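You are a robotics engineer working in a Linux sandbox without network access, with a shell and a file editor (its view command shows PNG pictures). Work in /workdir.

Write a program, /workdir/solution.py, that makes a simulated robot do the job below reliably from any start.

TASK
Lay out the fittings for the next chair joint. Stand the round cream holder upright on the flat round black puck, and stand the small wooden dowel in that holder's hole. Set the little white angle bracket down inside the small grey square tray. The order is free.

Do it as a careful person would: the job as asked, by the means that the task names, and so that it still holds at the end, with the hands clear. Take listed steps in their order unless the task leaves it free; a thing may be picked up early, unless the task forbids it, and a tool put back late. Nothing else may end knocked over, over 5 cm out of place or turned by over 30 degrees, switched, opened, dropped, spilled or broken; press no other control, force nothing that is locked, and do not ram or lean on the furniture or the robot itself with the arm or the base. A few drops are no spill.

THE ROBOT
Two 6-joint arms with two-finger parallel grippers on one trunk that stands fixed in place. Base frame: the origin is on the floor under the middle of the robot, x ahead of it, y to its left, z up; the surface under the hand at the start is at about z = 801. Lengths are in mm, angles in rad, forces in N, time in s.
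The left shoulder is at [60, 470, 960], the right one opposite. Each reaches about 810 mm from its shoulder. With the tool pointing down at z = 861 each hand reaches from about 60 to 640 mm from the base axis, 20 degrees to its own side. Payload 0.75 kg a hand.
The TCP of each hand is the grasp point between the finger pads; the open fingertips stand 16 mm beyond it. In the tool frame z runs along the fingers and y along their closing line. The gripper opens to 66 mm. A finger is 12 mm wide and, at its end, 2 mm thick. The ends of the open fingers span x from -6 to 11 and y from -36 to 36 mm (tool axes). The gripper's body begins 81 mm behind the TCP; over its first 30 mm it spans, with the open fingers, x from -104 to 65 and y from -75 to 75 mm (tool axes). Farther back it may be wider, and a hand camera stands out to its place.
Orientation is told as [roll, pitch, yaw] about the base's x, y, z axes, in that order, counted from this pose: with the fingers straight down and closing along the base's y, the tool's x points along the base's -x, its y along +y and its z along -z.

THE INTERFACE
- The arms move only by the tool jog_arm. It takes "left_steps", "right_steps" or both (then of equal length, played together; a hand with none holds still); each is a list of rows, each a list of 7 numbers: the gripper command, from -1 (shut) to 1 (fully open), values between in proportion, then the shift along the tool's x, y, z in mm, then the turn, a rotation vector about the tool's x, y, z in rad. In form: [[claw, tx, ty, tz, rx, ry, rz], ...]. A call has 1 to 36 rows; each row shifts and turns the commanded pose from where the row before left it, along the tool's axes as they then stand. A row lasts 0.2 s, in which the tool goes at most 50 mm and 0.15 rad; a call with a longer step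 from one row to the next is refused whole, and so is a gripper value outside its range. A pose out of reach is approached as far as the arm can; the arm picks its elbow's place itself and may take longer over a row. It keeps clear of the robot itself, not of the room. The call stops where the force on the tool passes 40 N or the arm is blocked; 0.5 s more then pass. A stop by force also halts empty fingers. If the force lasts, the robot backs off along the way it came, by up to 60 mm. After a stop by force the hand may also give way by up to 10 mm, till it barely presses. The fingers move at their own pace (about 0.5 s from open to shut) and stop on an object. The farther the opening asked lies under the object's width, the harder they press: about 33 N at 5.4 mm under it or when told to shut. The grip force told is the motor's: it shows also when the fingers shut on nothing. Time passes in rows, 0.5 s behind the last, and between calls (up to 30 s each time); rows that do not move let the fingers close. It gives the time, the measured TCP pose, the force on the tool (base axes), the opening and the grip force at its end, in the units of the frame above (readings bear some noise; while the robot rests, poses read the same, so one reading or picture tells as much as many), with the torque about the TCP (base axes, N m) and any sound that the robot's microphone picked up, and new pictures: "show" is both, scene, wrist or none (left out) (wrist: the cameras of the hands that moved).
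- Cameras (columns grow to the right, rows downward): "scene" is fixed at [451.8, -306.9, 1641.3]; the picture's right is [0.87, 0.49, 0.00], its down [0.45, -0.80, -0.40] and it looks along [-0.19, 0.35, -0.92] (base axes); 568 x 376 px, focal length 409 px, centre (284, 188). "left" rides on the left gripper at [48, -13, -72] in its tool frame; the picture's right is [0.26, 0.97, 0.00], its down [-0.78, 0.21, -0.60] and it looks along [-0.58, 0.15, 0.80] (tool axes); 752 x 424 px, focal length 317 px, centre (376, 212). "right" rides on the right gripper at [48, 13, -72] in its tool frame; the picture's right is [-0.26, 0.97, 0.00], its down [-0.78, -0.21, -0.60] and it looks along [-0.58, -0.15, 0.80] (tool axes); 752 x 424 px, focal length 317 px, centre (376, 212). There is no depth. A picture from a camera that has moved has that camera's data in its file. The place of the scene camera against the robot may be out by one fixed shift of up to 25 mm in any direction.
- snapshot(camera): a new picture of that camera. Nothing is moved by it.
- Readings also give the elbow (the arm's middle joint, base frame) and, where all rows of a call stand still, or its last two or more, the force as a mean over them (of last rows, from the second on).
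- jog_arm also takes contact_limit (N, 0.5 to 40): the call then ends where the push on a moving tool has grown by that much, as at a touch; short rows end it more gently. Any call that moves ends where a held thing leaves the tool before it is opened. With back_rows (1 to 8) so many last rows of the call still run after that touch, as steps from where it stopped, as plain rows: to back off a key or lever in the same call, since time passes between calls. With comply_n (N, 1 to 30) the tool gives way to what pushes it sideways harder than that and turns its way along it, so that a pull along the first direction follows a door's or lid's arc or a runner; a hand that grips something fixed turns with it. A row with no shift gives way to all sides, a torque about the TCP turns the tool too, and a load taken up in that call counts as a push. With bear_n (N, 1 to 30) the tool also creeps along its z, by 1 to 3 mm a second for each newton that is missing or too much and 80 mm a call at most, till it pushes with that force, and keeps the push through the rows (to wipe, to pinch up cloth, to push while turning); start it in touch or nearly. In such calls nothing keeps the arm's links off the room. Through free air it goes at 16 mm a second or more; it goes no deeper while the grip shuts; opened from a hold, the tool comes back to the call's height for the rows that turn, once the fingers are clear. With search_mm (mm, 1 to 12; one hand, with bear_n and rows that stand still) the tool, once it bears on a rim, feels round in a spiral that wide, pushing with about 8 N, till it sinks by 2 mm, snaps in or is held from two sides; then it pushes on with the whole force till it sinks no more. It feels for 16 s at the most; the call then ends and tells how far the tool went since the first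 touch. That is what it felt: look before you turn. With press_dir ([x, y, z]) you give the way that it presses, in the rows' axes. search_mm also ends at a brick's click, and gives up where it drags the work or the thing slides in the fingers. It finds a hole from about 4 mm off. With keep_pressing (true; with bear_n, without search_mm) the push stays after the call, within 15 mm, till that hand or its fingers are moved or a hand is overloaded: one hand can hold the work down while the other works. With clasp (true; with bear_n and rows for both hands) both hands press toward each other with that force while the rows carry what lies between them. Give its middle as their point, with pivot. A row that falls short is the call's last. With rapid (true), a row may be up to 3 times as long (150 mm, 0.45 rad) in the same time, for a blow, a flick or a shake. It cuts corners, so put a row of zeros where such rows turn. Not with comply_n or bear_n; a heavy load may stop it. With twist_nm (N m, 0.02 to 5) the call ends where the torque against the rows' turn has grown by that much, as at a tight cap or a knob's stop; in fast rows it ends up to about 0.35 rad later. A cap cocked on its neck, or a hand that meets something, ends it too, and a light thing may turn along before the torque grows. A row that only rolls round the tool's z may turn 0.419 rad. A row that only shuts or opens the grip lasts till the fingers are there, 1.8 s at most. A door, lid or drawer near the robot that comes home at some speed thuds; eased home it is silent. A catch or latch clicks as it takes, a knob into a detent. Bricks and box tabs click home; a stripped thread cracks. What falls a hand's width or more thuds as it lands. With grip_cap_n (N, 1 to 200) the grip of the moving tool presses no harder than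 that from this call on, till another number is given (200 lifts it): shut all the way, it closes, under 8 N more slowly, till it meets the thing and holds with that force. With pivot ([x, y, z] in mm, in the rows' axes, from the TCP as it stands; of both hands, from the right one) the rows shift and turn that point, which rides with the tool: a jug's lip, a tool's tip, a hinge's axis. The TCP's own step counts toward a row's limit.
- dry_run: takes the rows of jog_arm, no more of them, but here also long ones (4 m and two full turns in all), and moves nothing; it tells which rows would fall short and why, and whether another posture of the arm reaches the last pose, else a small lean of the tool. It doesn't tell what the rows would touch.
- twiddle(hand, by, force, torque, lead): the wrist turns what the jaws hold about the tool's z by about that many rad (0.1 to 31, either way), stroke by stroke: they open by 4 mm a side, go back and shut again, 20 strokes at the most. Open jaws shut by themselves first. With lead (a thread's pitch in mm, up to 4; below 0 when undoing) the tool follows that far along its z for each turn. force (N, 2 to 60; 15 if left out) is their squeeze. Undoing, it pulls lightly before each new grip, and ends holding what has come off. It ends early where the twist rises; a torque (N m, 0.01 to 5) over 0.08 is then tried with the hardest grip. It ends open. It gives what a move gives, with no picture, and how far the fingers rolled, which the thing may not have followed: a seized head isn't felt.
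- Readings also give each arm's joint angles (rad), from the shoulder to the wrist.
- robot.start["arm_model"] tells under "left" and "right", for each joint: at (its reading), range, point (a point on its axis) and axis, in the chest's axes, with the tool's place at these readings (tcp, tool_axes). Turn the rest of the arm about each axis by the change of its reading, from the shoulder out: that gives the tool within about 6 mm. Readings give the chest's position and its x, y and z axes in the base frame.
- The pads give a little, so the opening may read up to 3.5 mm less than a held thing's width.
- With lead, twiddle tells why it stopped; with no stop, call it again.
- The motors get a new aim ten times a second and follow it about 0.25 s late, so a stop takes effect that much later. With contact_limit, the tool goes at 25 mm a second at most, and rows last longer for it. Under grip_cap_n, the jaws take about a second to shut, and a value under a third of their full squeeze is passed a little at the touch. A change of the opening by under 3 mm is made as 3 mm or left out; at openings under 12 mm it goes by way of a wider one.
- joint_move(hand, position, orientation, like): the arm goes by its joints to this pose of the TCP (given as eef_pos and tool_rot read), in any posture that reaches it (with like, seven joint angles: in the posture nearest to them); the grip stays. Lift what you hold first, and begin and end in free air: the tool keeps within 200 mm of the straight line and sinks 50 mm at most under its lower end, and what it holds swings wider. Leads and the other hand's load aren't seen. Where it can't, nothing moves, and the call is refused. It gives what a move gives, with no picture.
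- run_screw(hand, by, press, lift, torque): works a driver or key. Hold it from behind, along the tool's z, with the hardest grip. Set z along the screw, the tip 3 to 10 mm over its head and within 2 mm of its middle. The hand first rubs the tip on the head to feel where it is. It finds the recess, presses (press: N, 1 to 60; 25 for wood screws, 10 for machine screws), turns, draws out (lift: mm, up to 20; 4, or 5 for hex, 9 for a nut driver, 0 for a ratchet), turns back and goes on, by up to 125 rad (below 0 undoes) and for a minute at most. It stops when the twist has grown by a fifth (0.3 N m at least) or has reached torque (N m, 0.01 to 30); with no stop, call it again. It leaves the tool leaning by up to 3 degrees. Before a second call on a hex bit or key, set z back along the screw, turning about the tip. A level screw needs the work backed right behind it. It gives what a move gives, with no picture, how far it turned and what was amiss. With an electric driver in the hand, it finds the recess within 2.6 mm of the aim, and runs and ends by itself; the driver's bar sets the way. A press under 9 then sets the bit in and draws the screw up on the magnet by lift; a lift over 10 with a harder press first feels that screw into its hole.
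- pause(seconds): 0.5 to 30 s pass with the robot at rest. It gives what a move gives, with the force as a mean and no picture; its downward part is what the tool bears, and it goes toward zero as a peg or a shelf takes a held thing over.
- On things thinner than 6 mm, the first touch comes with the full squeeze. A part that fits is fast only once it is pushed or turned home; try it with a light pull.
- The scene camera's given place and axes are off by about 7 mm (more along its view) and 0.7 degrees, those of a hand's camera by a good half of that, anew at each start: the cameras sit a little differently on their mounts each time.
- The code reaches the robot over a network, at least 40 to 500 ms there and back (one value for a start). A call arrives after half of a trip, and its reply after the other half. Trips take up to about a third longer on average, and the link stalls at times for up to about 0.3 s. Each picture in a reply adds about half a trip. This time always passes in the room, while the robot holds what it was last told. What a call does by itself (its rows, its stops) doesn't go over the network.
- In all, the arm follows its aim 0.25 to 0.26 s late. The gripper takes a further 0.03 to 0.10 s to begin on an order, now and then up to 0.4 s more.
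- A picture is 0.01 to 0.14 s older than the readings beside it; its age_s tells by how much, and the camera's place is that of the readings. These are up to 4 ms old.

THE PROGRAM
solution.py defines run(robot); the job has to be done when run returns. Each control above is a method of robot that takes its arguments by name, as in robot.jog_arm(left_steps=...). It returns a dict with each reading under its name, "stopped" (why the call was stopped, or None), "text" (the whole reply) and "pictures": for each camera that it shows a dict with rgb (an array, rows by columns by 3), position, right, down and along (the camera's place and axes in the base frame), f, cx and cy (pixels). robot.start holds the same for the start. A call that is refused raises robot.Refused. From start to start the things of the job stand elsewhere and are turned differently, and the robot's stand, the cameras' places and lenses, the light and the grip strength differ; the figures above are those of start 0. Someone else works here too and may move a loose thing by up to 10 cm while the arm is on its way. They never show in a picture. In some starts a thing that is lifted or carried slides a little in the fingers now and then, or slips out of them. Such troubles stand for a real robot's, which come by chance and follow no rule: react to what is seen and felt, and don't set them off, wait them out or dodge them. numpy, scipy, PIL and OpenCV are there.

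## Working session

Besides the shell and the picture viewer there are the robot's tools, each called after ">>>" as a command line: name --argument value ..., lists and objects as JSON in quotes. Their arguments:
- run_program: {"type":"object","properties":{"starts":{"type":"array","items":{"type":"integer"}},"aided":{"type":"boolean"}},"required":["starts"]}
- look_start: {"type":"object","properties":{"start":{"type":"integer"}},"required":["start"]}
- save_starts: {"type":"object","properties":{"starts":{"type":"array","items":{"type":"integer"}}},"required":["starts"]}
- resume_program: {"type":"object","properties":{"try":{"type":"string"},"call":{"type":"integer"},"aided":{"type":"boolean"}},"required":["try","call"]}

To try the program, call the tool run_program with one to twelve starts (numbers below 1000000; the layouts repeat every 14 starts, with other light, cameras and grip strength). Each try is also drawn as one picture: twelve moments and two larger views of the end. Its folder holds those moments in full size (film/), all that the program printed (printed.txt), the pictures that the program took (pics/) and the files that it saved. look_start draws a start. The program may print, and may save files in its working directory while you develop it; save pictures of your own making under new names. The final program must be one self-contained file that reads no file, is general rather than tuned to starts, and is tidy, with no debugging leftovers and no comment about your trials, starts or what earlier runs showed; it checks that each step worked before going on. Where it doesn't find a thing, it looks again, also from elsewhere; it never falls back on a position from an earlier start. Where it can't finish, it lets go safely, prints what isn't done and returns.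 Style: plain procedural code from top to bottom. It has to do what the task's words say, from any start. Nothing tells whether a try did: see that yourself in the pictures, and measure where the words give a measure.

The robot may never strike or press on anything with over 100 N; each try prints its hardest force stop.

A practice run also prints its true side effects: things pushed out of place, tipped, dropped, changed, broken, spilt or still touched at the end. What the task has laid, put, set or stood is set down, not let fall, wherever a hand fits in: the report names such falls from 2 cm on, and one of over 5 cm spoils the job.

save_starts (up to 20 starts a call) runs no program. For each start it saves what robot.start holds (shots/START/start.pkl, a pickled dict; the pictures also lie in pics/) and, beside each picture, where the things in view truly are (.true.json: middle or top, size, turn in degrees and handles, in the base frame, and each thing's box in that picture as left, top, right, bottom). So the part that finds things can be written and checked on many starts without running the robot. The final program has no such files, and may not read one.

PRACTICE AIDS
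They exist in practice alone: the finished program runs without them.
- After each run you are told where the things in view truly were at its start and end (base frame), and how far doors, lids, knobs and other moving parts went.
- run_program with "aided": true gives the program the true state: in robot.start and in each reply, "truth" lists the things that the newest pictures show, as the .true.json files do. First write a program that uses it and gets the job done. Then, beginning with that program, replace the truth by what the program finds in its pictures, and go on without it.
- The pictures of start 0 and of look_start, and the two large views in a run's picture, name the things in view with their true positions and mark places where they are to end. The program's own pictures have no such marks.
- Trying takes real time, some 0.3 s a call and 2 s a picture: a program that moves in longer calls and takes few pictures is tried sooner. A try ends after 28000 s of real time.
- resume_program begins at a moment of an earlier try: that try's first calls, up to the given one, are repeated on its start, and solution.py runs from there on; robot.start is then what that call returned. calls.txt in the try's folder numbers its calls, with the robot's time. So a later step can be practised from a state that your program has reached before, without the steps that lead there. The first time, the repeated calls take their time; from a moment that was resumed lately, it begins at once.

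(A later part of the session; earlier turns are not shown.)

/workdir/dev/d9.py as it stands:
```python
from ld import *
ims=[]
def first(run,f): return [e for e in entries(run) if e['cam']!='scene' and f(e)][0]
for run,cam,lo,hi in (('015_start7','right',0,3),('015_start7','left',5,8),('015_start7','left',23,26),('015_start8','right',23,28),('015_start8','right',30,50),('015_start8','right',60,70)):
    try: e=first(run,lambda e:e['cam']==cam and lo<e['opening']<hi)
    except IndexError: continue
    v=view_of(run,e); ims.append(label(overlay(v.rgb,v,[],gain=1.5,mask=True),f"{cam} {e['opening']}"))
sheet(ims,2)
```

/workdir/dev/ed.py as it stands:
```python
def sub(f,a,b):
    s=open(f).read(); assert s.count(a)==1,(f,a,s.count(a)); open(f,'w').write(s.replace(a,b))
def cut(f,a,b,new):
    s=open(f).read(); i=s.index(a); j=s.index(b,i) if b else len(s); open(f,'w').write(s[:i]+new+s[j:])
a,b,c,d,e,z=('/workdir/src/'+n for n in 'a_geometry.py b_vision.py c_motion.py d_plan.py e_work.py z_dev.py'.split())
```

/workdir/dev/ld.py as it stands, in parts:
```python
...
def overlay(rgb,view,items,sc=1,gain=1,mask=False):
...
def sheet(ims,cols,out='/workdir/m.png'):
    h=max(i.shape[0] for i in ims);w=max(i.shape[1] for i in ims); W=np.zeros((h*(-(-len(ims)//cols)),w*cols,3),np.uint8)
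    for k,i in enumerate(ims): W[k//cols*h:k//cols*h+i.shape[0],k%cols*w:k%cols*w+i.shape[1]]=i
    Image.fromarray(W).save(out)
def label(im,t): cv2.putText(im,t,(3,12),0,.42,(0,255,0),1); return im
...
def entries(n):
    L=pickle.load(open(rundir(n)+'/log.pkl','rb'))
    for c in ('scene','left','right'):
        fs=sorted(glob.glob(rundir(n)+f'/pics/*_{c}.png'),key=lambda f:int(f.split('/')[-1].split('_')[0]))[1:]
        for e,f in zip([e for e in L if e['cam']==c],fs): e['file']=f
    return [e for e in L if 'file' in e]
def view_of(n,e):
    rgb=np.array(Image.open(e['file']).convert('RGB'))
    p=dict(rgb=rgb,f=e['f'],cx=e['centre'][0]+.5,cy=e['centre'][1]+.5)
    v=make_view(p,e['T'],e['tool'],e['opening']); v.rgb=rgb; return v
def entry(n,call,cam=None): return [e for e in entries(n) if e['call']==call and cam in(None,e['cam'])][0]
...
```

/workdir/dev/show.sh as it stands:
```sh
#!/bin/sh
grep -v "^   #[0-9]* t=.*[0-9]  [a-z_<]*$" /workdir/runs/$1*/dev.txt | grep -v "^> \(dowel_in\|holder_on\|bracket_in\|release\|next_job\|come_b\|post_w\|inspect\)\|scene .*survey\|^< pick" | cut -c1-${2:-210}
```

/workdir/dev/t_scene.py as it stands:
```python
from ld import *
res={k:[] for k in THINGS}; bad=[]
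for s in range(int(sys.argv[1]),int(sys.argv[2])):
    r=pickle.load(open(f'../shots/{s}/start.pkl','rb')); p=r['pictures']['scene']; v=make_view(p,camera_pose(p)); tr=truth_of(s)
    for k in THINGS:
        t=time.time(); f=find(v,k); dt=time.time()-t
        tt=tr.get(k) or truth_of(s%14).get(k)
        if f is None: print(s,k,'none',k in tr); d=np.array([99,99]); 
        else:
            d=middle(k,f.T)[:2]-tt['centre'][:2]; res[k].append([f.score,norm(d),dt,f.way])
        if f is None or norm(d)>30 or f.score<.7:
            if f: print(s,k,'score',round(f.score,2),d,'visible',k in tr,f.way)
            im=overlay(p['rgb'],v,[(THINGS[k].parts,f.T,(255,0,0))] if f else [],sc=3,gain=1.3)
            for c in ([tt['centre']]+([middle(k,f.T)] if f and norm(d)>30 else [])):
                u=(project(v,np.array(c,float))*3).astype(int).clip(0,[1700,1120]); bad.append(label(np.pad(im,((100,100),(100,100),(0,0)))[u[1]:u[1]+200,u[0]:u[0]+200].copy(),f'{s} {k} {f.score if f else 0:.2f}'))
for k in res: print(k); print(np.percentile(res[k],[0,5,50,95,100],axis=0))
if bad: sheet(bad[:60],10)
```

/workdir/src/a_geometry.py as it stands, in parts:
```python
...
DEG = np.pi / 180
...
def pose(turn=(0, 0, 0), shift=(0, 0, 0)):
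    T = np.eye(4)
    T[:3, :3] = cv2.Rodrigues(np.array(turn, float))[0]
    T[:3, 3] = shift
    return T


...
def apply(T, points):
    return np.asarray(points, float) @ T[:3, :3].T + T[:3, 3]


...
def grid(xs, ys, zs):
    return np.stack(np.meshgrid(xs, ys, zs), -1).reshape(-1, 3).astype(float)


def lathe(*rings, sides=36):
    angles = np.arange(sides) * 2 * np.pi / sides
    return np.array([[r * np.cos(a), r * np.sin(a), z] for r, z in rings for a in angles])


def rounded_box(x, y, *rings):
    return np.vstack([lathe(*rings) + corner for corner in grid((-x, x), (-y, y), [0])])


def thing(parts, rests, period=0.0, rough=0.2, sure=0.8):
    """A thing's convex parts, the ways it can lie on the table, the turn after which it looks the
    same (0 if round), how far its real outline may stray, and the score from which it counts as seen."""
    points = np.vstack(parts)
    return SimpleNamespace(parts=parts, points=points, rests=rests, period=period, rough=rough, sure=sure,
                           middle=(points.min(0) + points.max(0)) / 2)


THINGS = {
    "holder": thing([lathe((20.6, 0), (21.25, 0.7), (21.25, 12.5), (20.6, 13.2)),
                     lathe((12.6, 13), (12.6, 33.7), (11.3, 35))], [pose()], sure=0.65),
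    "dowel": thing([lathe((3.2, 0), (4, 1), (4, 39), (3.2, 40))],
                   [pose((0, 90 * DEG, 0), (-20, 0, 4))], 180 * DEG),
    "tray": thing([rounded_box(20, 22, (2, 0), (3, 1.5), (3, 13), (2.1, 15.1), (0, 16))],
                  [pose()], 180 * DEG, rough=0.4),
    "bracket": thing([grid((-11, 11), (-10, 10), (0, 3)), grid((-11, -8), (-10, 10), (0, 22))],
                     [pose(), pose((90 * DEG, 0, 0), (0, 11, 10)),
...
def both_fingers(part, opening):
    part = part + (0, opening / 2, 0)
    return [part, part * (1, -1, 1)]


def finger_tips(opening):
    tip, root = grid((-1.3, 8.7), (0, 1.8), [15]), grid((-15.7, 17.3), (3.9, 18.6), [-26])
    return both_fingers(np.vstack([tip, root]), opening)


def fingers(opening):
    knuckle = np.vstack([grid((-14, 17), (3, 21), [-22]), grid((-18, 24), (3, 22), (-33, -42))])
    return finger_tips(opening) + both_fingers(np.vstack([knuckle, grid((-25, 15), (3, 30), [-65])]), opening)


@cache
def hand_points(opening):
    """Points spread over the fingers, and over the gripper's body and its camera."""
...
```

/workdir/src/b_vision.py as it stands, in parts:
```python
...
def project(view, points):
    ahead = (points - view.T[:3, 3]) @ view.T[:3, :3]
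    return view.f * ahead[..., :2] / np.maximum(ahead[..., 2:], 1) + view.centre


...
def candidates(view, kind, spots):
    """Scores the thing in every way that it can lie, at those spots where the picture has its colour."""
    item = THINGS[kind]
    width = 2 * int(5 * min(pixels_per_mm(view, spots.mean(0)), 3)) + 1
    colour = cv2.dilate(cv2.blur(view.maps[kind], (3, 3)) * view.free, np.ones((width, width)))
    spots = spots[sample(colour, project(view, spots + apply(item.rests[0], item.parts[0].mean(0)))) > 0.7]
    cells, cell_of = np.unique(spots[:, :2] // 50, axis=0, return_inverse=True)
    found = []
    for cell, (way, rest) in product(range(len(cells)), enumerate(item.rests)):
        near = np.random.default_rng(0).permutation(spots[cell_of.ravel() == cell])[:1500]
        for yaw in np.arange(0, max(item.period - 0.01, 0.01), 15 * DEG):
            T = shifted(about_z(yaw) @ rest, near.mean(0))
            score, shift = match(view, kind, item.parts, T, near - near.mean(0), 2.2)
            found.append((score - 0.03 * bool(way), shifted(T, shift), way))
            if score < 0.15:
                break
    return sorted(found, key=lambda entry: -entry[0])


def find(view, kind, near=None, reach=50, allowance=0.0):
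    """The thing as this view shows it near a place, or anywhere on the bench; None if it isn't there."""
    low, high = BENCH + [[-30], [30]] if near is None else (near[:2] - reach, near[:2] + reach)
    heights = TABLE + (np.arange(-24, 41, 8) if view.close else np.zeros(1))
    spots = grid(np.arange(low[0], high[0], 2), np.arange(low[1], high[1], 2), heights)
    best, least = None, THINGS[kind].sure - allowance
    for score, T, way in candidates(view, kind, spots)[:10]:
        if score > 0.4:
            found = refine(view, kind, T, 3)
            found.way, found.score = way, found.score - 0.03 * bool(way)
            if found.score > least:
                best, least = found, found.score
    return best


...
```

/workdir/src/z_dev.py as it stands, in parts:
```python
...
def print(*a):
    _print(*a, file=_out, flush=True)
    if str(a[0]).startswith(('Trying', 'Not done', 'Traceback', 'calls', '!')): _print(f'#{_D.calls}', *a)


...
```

View /workdir/m.png

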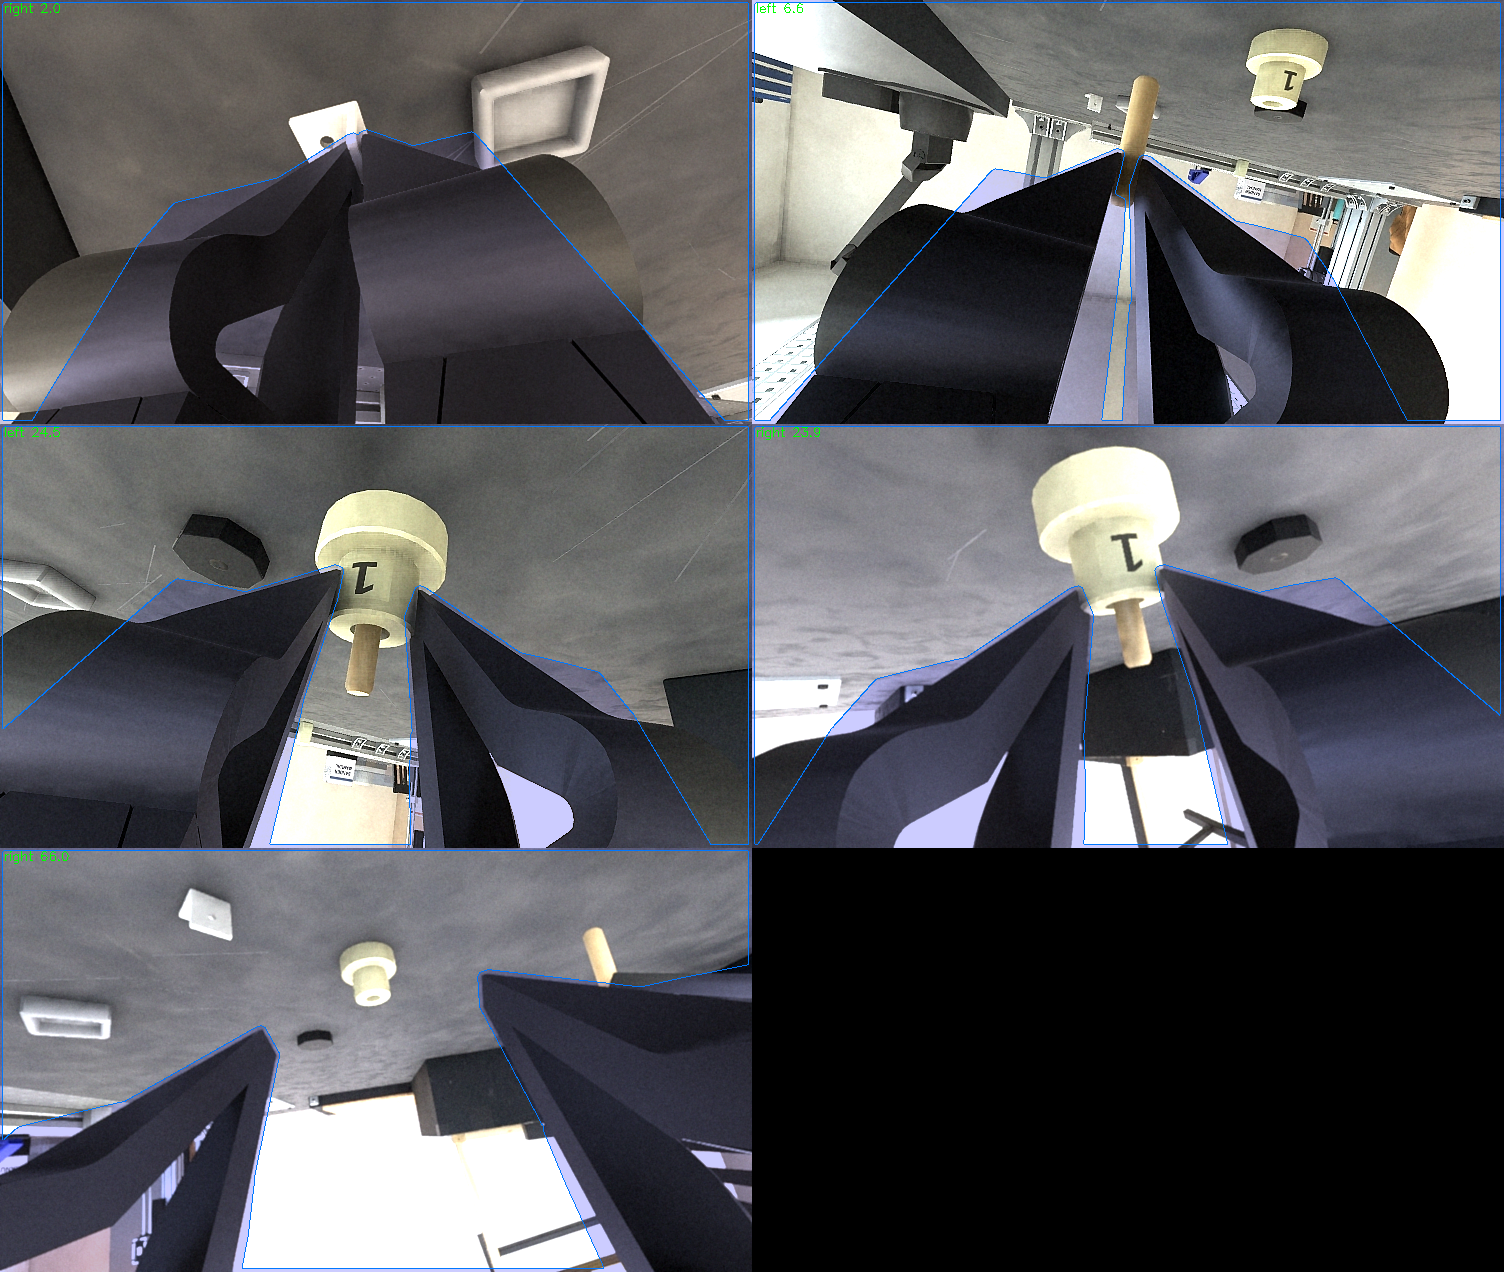

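```bash
cd /workdir/dev; cat > d10.py <<'E'
from ld import *
from scipy.optimize import least_squares
def first(run,f): return [e for e in entries(run) if e['cam']!='scene' and f(e)][0]
e1=first('015_start7',lambda e:e['cam']=='right' and e['opening']<3); e2=first('015_start7',lambda e:e['cam']=='left' and 5<e['opening']<8)
data=[(e1,1,[(440,180),(500,163),(540,154),(575,168),(605,205),(630,255),(642,305)]),(e1,-1,[(130,245),(75,257),(40,280),(12,320),(2,350)]),
 (e2,-1,[(215,210),(170,205),(135,217),(100,255),(73,310),(62,345)]),(e2,1,[(590,283),(630,295),(670,325),(692,370),(697,400)])]
V={id(e):view_of('015_start7',e) for e in (e1,e2)}
def part(p): return apply(pose((-np.pi/2,0,0),(p[0],0,p[1])),lathe((p[2],4),(p[2],p[3])))
def res(p):
    out=[]
    for e,s,pts in data:
        P=both_fingers(part(p),e['opening'])[0 if s>0 else 1]; h=cv2.convexHull(project(V[id(e)],apply(e['tool'],P)).astype(np.float32))
        out+=[cv2.pointPolygonTest(h,(float(x),float(y)),True) for x,y in pts]
    return np.array(out)
r=least_squares(res,[0,-48,20,38],diff_step=1e-2,x_scale=5); print(r.x,r.fun)
r=least_squares(res,[1,-40,18,30],diff_step=1e-2,x_scale=5); print(r.x,r.fun)
E
python3 d10.py
```

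```text
[ 16.2  -50.37  11.24  26.69] [ 2.96 -0.46 -0.46  2.    0.52 -1.54 -0.62 -1.67 -3.3  -1.37  2.05  2.73 -0.14  3.8   1.41 -0.14  0.65 -0.31 -2.22 -0.71 -2.93 -1.7  -1.16]
[ 16.2  -50.37  11.24  26.68] [ 2.96 -0.46 -0.46  2.    0.51 -1.54 -0.62 -1.67 -3.3  -1.37  2.06  2.75 -0.14  3.8   1.4  -0.15  0.65 -0.31 -2.23 -0.71 -2.93 -1.7  -1.15]
```

```bash
cd /workdir/dev; python3 - <<'E'
from ed import *
cut(a,'def fingers(opening)','@cache','''def fingers(opening):
    roller = apply(pose((-90 * DEG, 0, 0), (16, 0, -50)), lathe((12, 3), (12, 27.5), sides=12))
    knuckle = np.vstack([roller, grid((-15.7, 17.3), (3, 18.6), [-26]), grid([-25], (3, 30), [-65])])
    return finger_tips(opening) + both_fingers(knuckle, opening)


''')
cut(a,'def rounded_box','def thing','''def frame(x, y, *section):
    """Four rods with this cross-section (outward, up) along the sides of a rectangle."""
    corners = [[(sx * (x + out), sy * (y + out), z) for out, z in section]
               for sx, sy in ((1, -1), (1, 1), (-1, 1), (-1, -1))]
    return [np.array(corners[i] + corners[(i + 1) % 4]) for i in range(4)]


''')
cut(a,'    "tray": thing(','    "bracket": thing','''    # The tray's walls are as dull as the table; only its rim stands out.
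    "tray": thing(frame(20, 22, (-2.8, 14), (-2.1, 15.1), (0, 16), (2.1, 15.1), (2.8, 14)),
                  [pose()], 180 * DEG, rough=0.4, sure=0.7),
''')
sub(b,'found.way, found.score = way, found.score - 0.03 * bool(way)','found.way, found.score = way, found.score - 0.03 * bool(way) - 0.2 * norm(found.tilt)')
E
python3 d9.py; cp ../m.png ../m_wrist.png; python3 - <<'E'
from ed import *
s=open('t_scene.py').read()
s=s.replace("for k in THINGS:\n        t=","for k in (sys.argv[3:] or THINGS):\n        t=").replace("norm(d)>30 or f.score<.7","norm(d)>45 or f.score<.8").replace("norm(d)>30","norm(d)>45").replace("for k in res: print(k)","for k in (sys.argv[3:] or res): print(k)")
open('t_scene.py','w').write(s)
E
python3 t_scene.py 0 60 tray
```

```text
2 tray none True
5 tray none True
6 tray none True
7 tray none True
8 tray none True
11 tray none True
13 tray none True
16 tray none True
18 tray none True
19 tray none True
20 tray none True
21 tray none True
22 tray none True
23 tray none True
26 tray none True
27 tray none True
31 tray none True
37 tray none True
44 tray none True
45 tray none True
46 tray none True
48 tray none True
50 tray none True
55 tray none True
58 tray none True
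tray
[[ 0.8   3.69  0.09  0.  ]
 [ 0.82  4.78  0.09  0.  ]
 [ 0.91 19.19  0.17  0.  ]
 [ 0.97 34.02  0.54  0.  ]
 [ 0.98 36.4   1.02  0.  ]]
```

View /workdir/m_wrist.png

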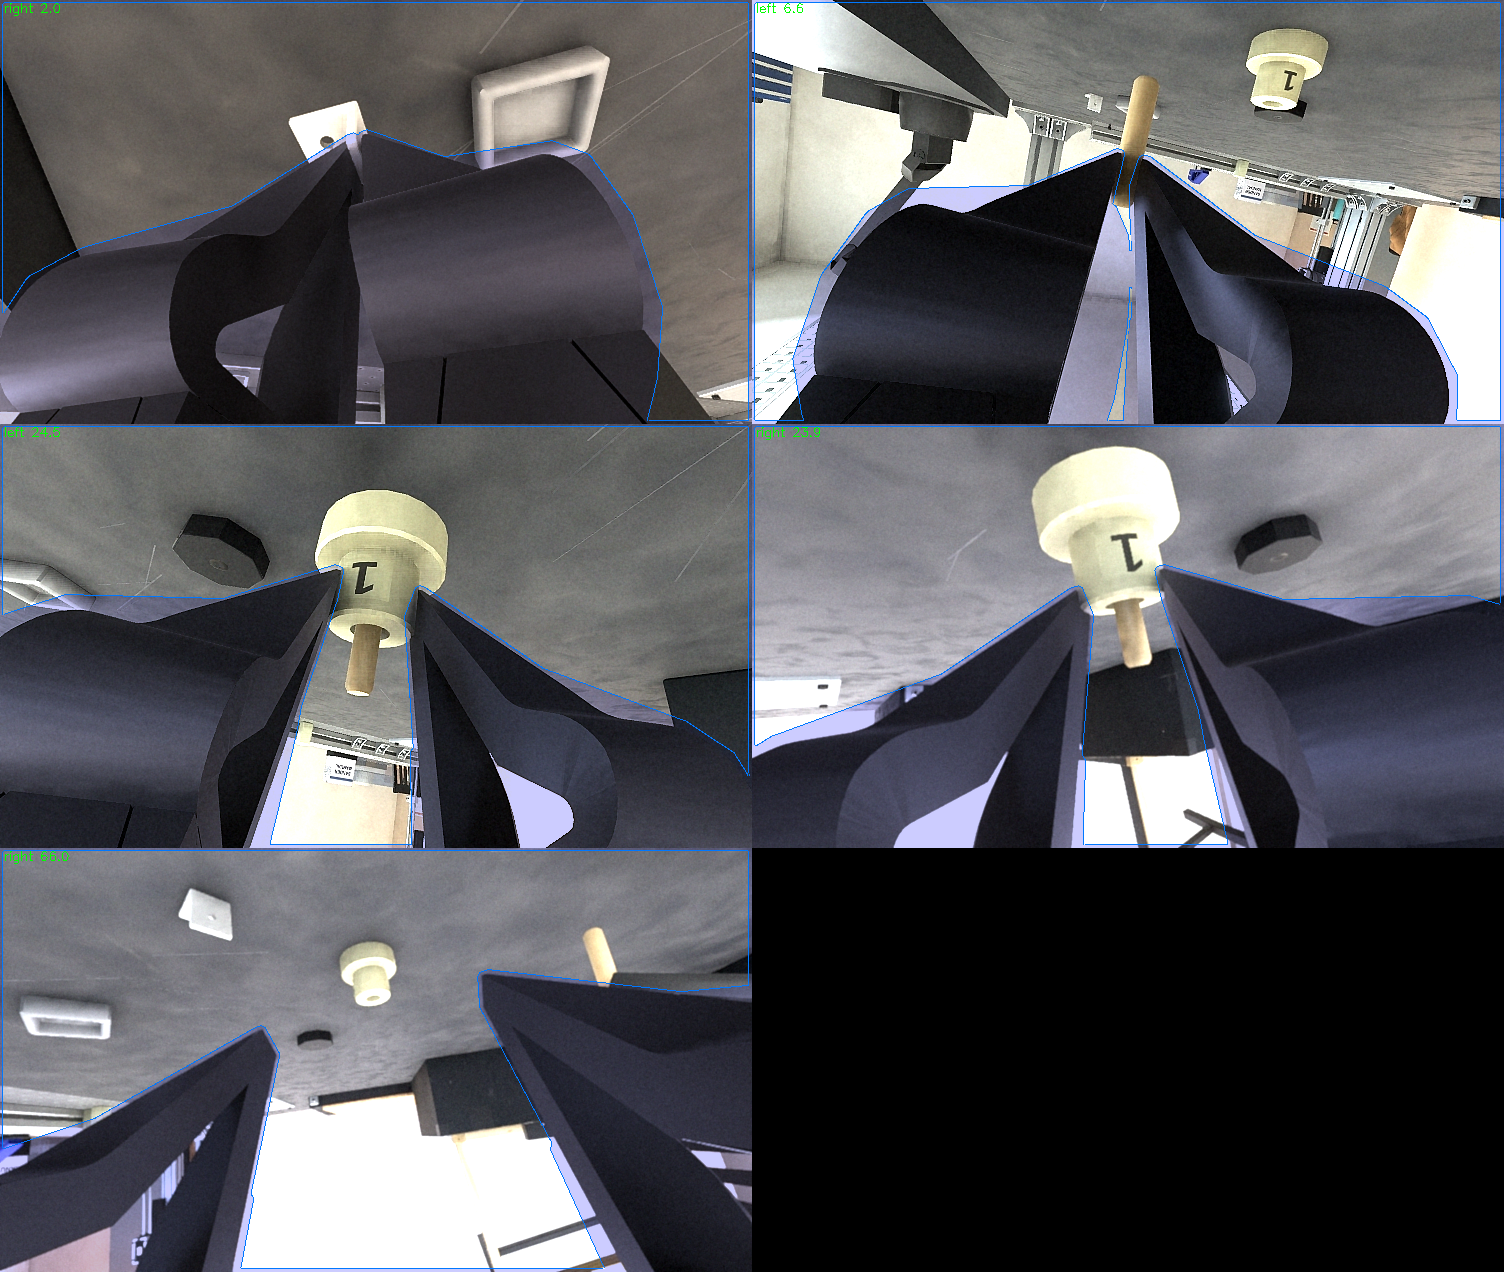

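```bash
cd /workdir/dev; python3 - <<'E'
from ed import *
sub(b,'''[:1500]
''','''[:1500]
        best = 0
''')
sub(b,'''            if score < 0.15:
                break
''','''            best = max(best, score)
            if best < 0.25 and yaw > 50 * DEG:
                break
''')
E
python3 t_scene.py 0 60 tray; cd ..;  dev/show.sh 015_start13 230 | grep -v "^  fit.*watch\|^       " | awk '/#22[0-9]/{f=1} f' | head -60
```

```text
23 tray none True
26 tray none True
31 tray none True
45 tray none True
tray
[[ 0.8   3.69  0.19  0.  ]
 [ 0.83  7.18  0.2   0.  ]
 [ 0.93 19.7   0.36  0.  ]
 [ 0.97 32.01  0.73  0.  ]
 [ 0.98 36.4   1.08  0.  ]]
  find #225 left dowel 0.9s 1.00 way 0 [187.1 -82.2 808.3] tilt [-1.8  0.1 -0. ] true [495. -26. 835.] err [-307.9  -56.2  -26.7] search
> pick dowel
  find #232 right dowel 0.0s NONE spot<approach<pick
  find #232 right dowel 0.0s NONE spot<approach<pick
Trying again: the dowel is not where it was seen.
  find #245 right holder 0.1s 0.68 way 0 [497.  -38.1 825.3] tilt [ 1.1 -0.8  0. ] true [495. -26. 819.] err [  2.  -12.1   6.3] spot<inspect<next_job
< dowel_in_holder = True
< holder_on_puck = False
< next_job = holder
> pick holder
  find #255 left holder 0.1s 0.90 way 0 [489.4 -28.1 826.2] tilt [-1.4 -2.   0. ] true [495. -26. 819.] err [-5.6 -2.1  7.2] spot<approach<pick
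  fit #258 holder 0.90 | [0.7 0.5 0.5][ 0.  -0.  -3.2] refine<pick
  fit #262 holder 0.94 | [ 1.5 -1.1 -0.1][-0.5 -0.3 -3.4] refine<pick
   #270 lower [487.7 -24.8 842. ] 4.8/12.2 4.1/7.3 0.6/7.0 0.3/6.7 1.3/7.1 1.9/6.3 0.4/1.2 0.8/0.0 F [4.4, -6.0, 4.3] pick
> put left holder
  fit #279 holder 0.93 | [-0.6  0.1 -4.9][-0.8 -0.1 -0. ] come_beside<put
  find #279 left puck 0.2s 0.96 way 0 [538.9  78.9 805.5] tilt [ 1.1 -1.   0. ] true [538.  83. 808.] err [ 0.9 -4.1 -2.5] spot<come_beside<put
  find #284 right puck 0.2s 0.98 way 0 [532.2  91.4 808.1] tilt [ 1.2  0.8 -0. ] true [538.  83. 808.] err [-5.8  8.4  0.1] post_watcher<put
   #303 lower [534.4  86.2 854.3] 1.2/18.5 1.2/15.2 0.6/13.5 0.4/10.3 0.9/9.8 0.8/7.7 0.7/6.6 1.0/6.4 1.6/6.1 2.0/5.8 1.7/5.8 1.2/5.8 0.7/5.5 0.5/5.4 F [14.8, -9.4, 9.8] put
  find #323 left holder 0.1s 0.88 way 0 [538.5  87.6 833.9] tilt [-0.7 -1.4 -0. ] true [539.  82. 833.] err [-0.5  5.6  0.9] spot<inspect<next_job
< dowel_in_holder = True
< holder_on_puck = True
  find #331 right tray 0.3s 0.96 way 0 [359.7 -16.  813.3] tilt [-8.7  5.   0. ] true [360. -23. 809.] err [-0.3  7.   4.3] spot<inspect<next_job
  find #331 right bracket 1.0s NONE bracket_in_tray<next_job
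< bracket_in_tray = False
< next_job = bracket
> pick bracket
  find #336 right bracket 1.1s 0.86 way 0 [402.2 -60.7 787.1] tilt [ 2.  -5.2 -0. ] true [414. -86. 812.] err [-11.8  25.3 -24.9] spot<approach<pick
  find #341 right bracket 1.2s 0.92 way 0 [413.6 -80.9 813.6] tilt [ 1.4 -0.1 -0. ] true [414. -86. 812.] err [-0.4  5.1  1.6] spot<approach<pick
  find #346 right bracket 1.3s 0.89 way 0 [403.5 -62.8 788.7] tilt [ 1.5 -7.6  0. ] true [414. -86. 812.] err [-10.5  23.2 -23.3] spot<approach<pick
  find #351 right bracket 1.0s 0.87 way 0 [409.8 -81.9 818.1] tilt [ 1.3 -2.9  0. ] true [414. -86. 812.] err [-4.2  4.1  6.1] spot<approach<pick
  find #356 right bracket 1.1s 0.90 way 0 [413.5 -80.6 813. ] tilt [-2.3 -3.9 -0. ] true [414. -86. 812.] err [-0.5  5.4  1. ] spot<approach<pick
Trying again: the bracket's pose stays unclear.
  find #367 left holder 0.1s 0.85 way 0 [539.   85.2 832.8] tilt [-0.8 -1.5  0. ] true [539.  82. 833.] err [-0.   3.2 -0.2] spot<inspect<next_job
< dowel_in_holder = True
< holder_on_puck = True
  find #376 right tray 0.3s 0.97 way 0 [358.2 -18.6 813.9] tilt [ 1.  -0.3 -0. ] true [360. -23. 809.] err [-1.8  4.4  4.9] spot<inspect<next_job
  find #376 right bracket 0.8s NONE bracket_in_tray<next_job
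< bracket_in_tray = False
< next_job = bracket
> pick bracket
  find #381 right bracket 1.1s 0.91 way 0 [403.5 -62.4 788.4] tilt [ 0.9 -7.8  0. ] true [414. -86. 812.] err [-10.5  23.6 -23.6] spot<approach<pick
  find #386 right bracket 1.2s 0.92 way 0 [413.1 -80.8 813.9] tilt [ 1.1 -0.5  0. ] true [414. -86. 812.] err [-0.9  5.2  1.9] spot<approach<pick
  find #391 right bracket 1.3s 0.88 way 0 [413.1 -81.  813.1] tilt [-3.4 -5.1 -0. ] true [414. -86. 812.] err [-0.9  5.   1.1] spot<approach<pick
  fit #396 bracket 0.89 | [ 0.7 -0.8 -1.3][-0.   0.2  0.1] refine<pick
  fit #401 bracket 0.89 | [ 2.3 -2.  -3. ][-0.  -0.1 -0.4] refine<pick
   #406 lower [400.9 -84.1 834.8] 58.9/9.9 57.7/6.6 53.9/3.3 50.2/1.5 46.2/-2.4 F [11.1, 8.6, 0.0] pick
Trying again: the bracket is not in the fingers.
  find #424 left holder 0.1s 0.82 way 0 [537.1  89.9 835.3] tilt [-0.1 -1.6 -0. ] true [539.  82. 833.] err [-1.9  7.9  2.3] spot<inspect<next_job
< dowel_in_holder = True
< holder_on_puck = True
  find #433 right tray 0.3s 0.97 way 0 [358.2 -18.7 813.5] tilt [ 1.  -0.1 -0. ] true [360. -23. 809.] err [-1.8  4.3  4.5] spot<inspect<next_job
  find #433 right bracket 1.0s NONE bracket_in_tray<next_job
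< bracket_in_tray = False
< next_job = bracket
> pick bracket
  find #438 right bracket 1.1s 0.91 way 0 [403.6 -62.2 787.8] tilt [ 1.2 -8.5  0. ] true [414. -86. 812.] err [-10.4  23.8 -24.2] spot<approach<pick
  find #443 right bracket 1.3s 0.88 way 0 [414.2 -79.5 812.9] tilt [ 1.5 -0.2 -0. ] true [414. -86. 812.] err [0.2 6.5 0.9] spot<approach<pick
  find #448 right bracket 1.2s 0.87 way 0 [403.4 -62.9 788.5] tilt [ 1.2 -7.6  0. ] true [414. -86. 812.] err [-10.6  23.1 -23.5] spot<approach<pick
  find #453 right bracket 1.4s 0.92 way 0 [414.  -80.8 813.2] tilt [ 1.4 -0.1 -0. ] true [414. -86. 812.] err [0.  5.2 1.2] spot<approach<pick
```

```bash
cd /workdir; grep -v "^chest\|^stop\|scene" runs/015_start13/dev.txt | sed -n '9,24p' | cut -c1-150;  grep -v "^chest\|^stop\|scene" runs/015_start13/dev.txt | awk '/#324 /{f=1} /#347 /{f=0} f' | cut -c1-150; dev/show.sh 015_start13 200 | awk '/#1[0-9][0-9]/{f=1} /#225/{f=0} f' | grep -v "^  fit.*watch" | tail -22
```

```text
   #6 t=15 r 25 p [ 286.7 -389.9 1072.3] F [ 6.9  2.9 -0.7] w 66.0 stopped in row 7 (right hand): the force on the tool passed its limit at 46 N (the 
Trying again: the right arm stopped: stopped in row 7 (right hand): the force on the tool passed its limit at 46 N (the readings are from after the st
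> next_job
   #7 t=16 r  4 p [ 238.  -426.9 1094. ] F [9.9 1.4 5.4] w 66.0  travel<park<survey
   #8 t=18 r  4 p [ 241.2 -426.9 1093.1] F [-6.7 -0.2 -2.5] w 66.0  move<travel<park
   #9 t=19 r  4 p [ 245.7 -424.  1088.5] F [-7.6 -0.7 -6.7] w 66.0  move<travel<park
   #10 t=21 r  3 p [ 246.3 -423.5 1088.9] F [-7.  -3.2 -6.7] w 66.0  move<travel<park
> inspect holder
   #12 t=28 r 26 p [ 495.1 -157.5  958.8] F [-12.8  -7.3   0.2] w 66.0  travel<inspect<next_job
   #13 t=32 r 12 p [ 488.3 -158.6  871.1] F [ 0.  -1.4  4.6] w 66.0  move<travel<inspect
   #14 t=33 r  6 p [ 490.  -156.7  874.3] F [-14.3  -6.6   0.1] w 66.0  move<travel<inspect
   #15 t=35 r  6 p [ 486.9 -156.7  872.9] F [-13.2  -4.7   0.4] w 66.0  move<travel<inspect
  find #16 right holder 0.1s 0.71 way 0 [495.9 -34.1 823.5] tilt [ 0.7 -1.2  0. ] true [494. -26. 819.] err [ 1.9 -8.1  4.5] spot<inspect<next_job
> dowel_in_holder
< dowel_in_holder = False
> holder_on_puck
   #324 t=543 l 12 p [528.1 160.3 961.5] F [-1.9 -0.2 -9.6] w 66.0  move<travel<park
   #325 t=549 l 25 p [ 252.5  423.1 1085.3] F [10.7 -2.4  6.4] w 66.0  travel<park<inspect
   #326 t=550 l  2 p [ 254.   422.6 1082.4] F [ -8.2   3.1 -10.7] w 66.0  move<travel<park
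   #327 t=556 r 25 p [372.6 -59.3 955.7] F [-13.5 -19.2  -5.8] w 66.0  travel<inspect<next_job
   #328 t=558 r  8 p [370.6 -63.  905.1] F [2.1 3.1 6.6] w 66.0  move<travel<inspect
   #329 t=560 r  5 p [371.6 -62.7 906.8] F [ -7.1 -10.   -5.6] w 66.0  move<travel<inspect
   #330 t=562 r  5 p [369.8 -65.1 904.5] F [ 7.7  8.6 -0.6] w 66.0  move<travel<inspect
  find #331 right tray 0.3s 0.96 way 0 [359.7 -16.  813.3] tilt [-8.7  5.   0. ] true [360. -23. 809.] err [-0.3  7.   4.3] spot<inspect<next_job
> bracket_in_tray
  find #331 right bracket 1.0s NONE bracket_in_tray<next_job
< bracket_in_tray = False
< next_job = bracket
> pick bracket
   #332 t=569 r 23 p [ 464.9 -149.3  911. ] F [0.6 1.4 3.6] w 66.0  travel<approach<pick
   #333 t=571 r  6 p [ 460.2 -147.   907. ] F [-15.7 -12.8  -3. ] w 66.0  move<travel<approach
   #334 t=573 r  6 p [ 457.2 -146.5  901.2] F [-18.3 -13.9  -2.6] w 66.0  move<travel<approach
   #335 t=575 r  5 p [ 456.8 -147.8  899.1] F [-12.6  -9.2  -1.5] w 66.0  move<travel<approach
  find #336 right bracket 1.1s 0.86 way 0 [402.2 -60.7 787.1] tilt [ 2.  -5.2 -0. ] true [414. -86. 812.] err [-11.8  25.3 -24.9] spot<approach<pick
   #337 t=583 r 25 p [ 379.4 -111.   880.2] F [10.2 11.7 -3.3] w 66.0  travel<approach<pick
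   #338 t=585 r  5 p [ 382.4 -106.6  886.4] F [ 1.8 -0.9 -7.1] w 66.0  move<travel<approach
   #339 t=586 r  5 p [ 376.6 -113.1  885.1] F [10.2 11.4 -4.1] w 66.0  move<travel<approach
   #340 t=588 r  5 p [ 381.7 -106.3  890.8] F [-0.4 -1.2 -8.1] w 66.0  move<travel<approach
  find #341 right bracket 1.2s 0.92 way 0 [413.6 -80.9 813.6] tilt [ 1.4 -0.1 -0. ] true [414. -86. 812.] err [-0.4  5.1  1.6] spot<approach<pick
   #342 t=596 r 27 p [ 457.9 -141.   900.1] F [-14.   -9.3  -0.8] w 66.0  travel<approach<pick
   #343 t=598 r  6 p [ 457.  -142.5  900.9] F [-16.6 -11.9  -2.9] w 66.0  move<travel<approach
   #344 t=600 r  6 p [ 457.6 -141.7  901.7] F [-17.6 -13.5  -2. ] w 66.0  move<travel<approach
   #345 t=602 r  6 p [ 456.3 -142.4  900.5] F [-13.9 -10.7  -1.6] w 66.0  move<travel<approach
  find #346 right bracket 1.3s 0.89 way 0 [403.5 -62.8 788.7] tilt [ 1.5 -7.6  0. ] true [414. -86. 812.] err [-10.5  23.2 -23.3] spot<approach<pick
       dowel [491.7 -23.  871.1] true [495. -27. 872.] err [-3.3  4.  -0.9]
       holder [491.1 -22.8 818.9] true [494. -26. 819.] err [-2.9  3.2 -0.1]
       dowel [491.6 -23.  871.1] true [495. -27. 872.] err [-3.4  4.  -0.9]
       holder [491.1 -22.7 818.9] true [494. -26. 819.] err [-2.9  3.3 -0.1]
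   #124 lower [490.8 -16.6 855.2] 0.1/29.8 0.2/27.8 0.4/27.7 0.7/26.8 0.7/25.3 0.7/23.9 0.2/22.9 1.0/18.8 1.2/17.1 1.0/15.6 0.9/15.7 0.2/15.3 0.3/13.7 0.5/12.2 0.6/10.2 0.6/7.9 0.5/5.6 0.9/6.2 0.9/5.9
       dowel [492.  -20.4 871.2] true [495. -25. 872.] err [-3.   4.6 -0.8]
       holder [491.2 -22.3 818.9] true [494. -26. 819.] err [-2.8  3.7 -0.1]
       dowel [492.  -20.4 871.2] true [495. -25. 872.] err [-3.   4.6 -0.8]
       holder [491.3 -22.3 819. ] true [494. -26. 819.] err [-2.7  3.7 -0. ]
   #155 lower [491.1 -17.  855.1] 2.2/32.8 1.9/32.8 0.6/32.7 0.8/31.0 0.7/31.1 1.0/29.3 1.2/29.7 0.7/28.7 0.9/27.8 1.0/27.9 1.4/28.6 0.3/26.9 0.7/25.2 1.2/24.3 0.8/23.9 0.4/23.6 1.3/19.8 0.6/19.7 0.7/
       dowel [491.3 -21.3 869.3] true [495. -26. 869.] err [-3.7  4.7  0.3]
       holder [490.8 -21.8 819.3] true [494. -26. 819.] err [-3.2  4.2  0.3]
       dowel [491.2 -21.2 869.3] true [495. -26. 869.] err [-3.8  4.8  0.3]
       holder [490.8 -21.7 819.4] true [494. -26. 819.] err [-3.2  4.3  0.4]
   #189 lower [491.3 -16.2 855.3] 0.4/28.5 0.8/28.9 1.0/29.2 1.0/29.0 1.6/26.5 1.1/26.0 1.1/25.8 1.7/24.4 1.2/24.5 1.0/25.1 1.1/25.1 1.6/25.8 0.6/22.7 0.7/22.6 0.1/21.4 0.4/20.8 0.5/20.8 1.9/17.2 1.9/
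  find #209 right holder 0.1s NONE spot<inspect<next_job
  find #209 right holder 0.2s NONE spot<inspect<next_job
  find #215 right holder 0.0s 0.92 way 0 [485.7 -20.9 821.9] tilt [ 0.4 -1.2 -0. ] true [495. -26. 819.] err [-9.3  5.1  2.9] spot<inspect<next_job
< dowel_in_holder = False
< holder_on_puck = False
< next_job = dowel
> search dowel
```

```bash
cd /workdir/dev; cat > d11.py <<'E'
from ld import *
ims=[]
for spec in sys.argv[1:]:
    run,call,*cam=spec.split(':'); e=entry(run,int(call),*cam); v=view_of(run,e)
    ims.append(label(overlay(v.rgb,v,[(THINGS[k].parts,T,(255,0,0)) for k,T in e['at'].items()],gain=1.0,mask=v.close),spec+' '+e['who']))
sheet(ims,2)
E
python3 d11.py 015_start13:209 015_start13:215 015_start13:225 015_start15:11 015_start17:40 015_start17:100; cd ..; dev/show.sh 015_start15 200 | head -14;  dev/show.sh 015_start17 200 | grep -B5 "can't see"
```

```text
  fit #0 fingers 0.84 | [3.5 2.3 3.8][ 0.1 -0.1 -0.2] find_mount
  fit #0 fingers 0.97 | [-1.1 -3.   9.7][ 0.  -0.1 -0.2] find_mount
  find #8 left holder 0.1s 0.89 way 0 [395.2  87.4 812.4] tilt [ 1.8 -0.7 -0. ] true [400.  77. 819.] err [-4.8 10.4 -6.6] spot<inspect<next_job
< dowel_in_holder = False
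< holder_on_puck = False
< next_job = dowel
> pick dowel
  find #11 left dowel 0.1s NONE spot<approach<pick
  find #11 left dowel 0.4s NONE spot<approach<pick
Trying again: the dowel is not where it was seen.
  find #19 left holder 0.1s NONE spot<inspect<next_job
  find #19 left holder 0.1s NONE spot<inspect<next_job
  find #23 left holder 0.0s 0.86 way 0 [399.1  65.  829.7] tilt [ 1.  -4.2  0. ] true [400.  77. 819.] err [ -0.9 -12.   10.7] spot<inspect<next_job
< dowel_in_holder = False
> put left dowel
  fit #37 dowel 0.96 | [ 0.8  0.7 -0.6][-0.7  1.3 -0. ] come_beside<put
       dowel [292.2 230.9 874.2] true [299. 228. 881.] err [-6.8  2.9 -6.8]
  find #37 left holder 0.1s 0.86 way 0 [297.3  94.7 807.5] tilt [ 1.4 -0.5 -0. ] true [309.  88. 819.] err [-11.7   6.7 -11.5] spot<come_beside<put
  find #40 right holder 0.0s NONE post_watcher<put
Trying again: the right hand can't see the holder.
--
> put left dowel
  fit #97 dowel 0.97 | [ 0.2 -0.   1. ][-0.6  0.6  0. ] come_beside<put
       dowel [292.5 232.6 878.3] true [299. 229. 884.] err [-6.5  3.6 -5.7]
  find #97 left holder 0.1s 0.84 way 0 [296.4  94.1 807.1] tilt [ 0.9 -0.4  0. ] true [309.  88. 819.] err [-12.6   6.1 -11.9] spot<come_beside<put
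  find #100 right holder 0.0s NONE post_watcher<put
Trying again: the right hand can't see the holder.
```

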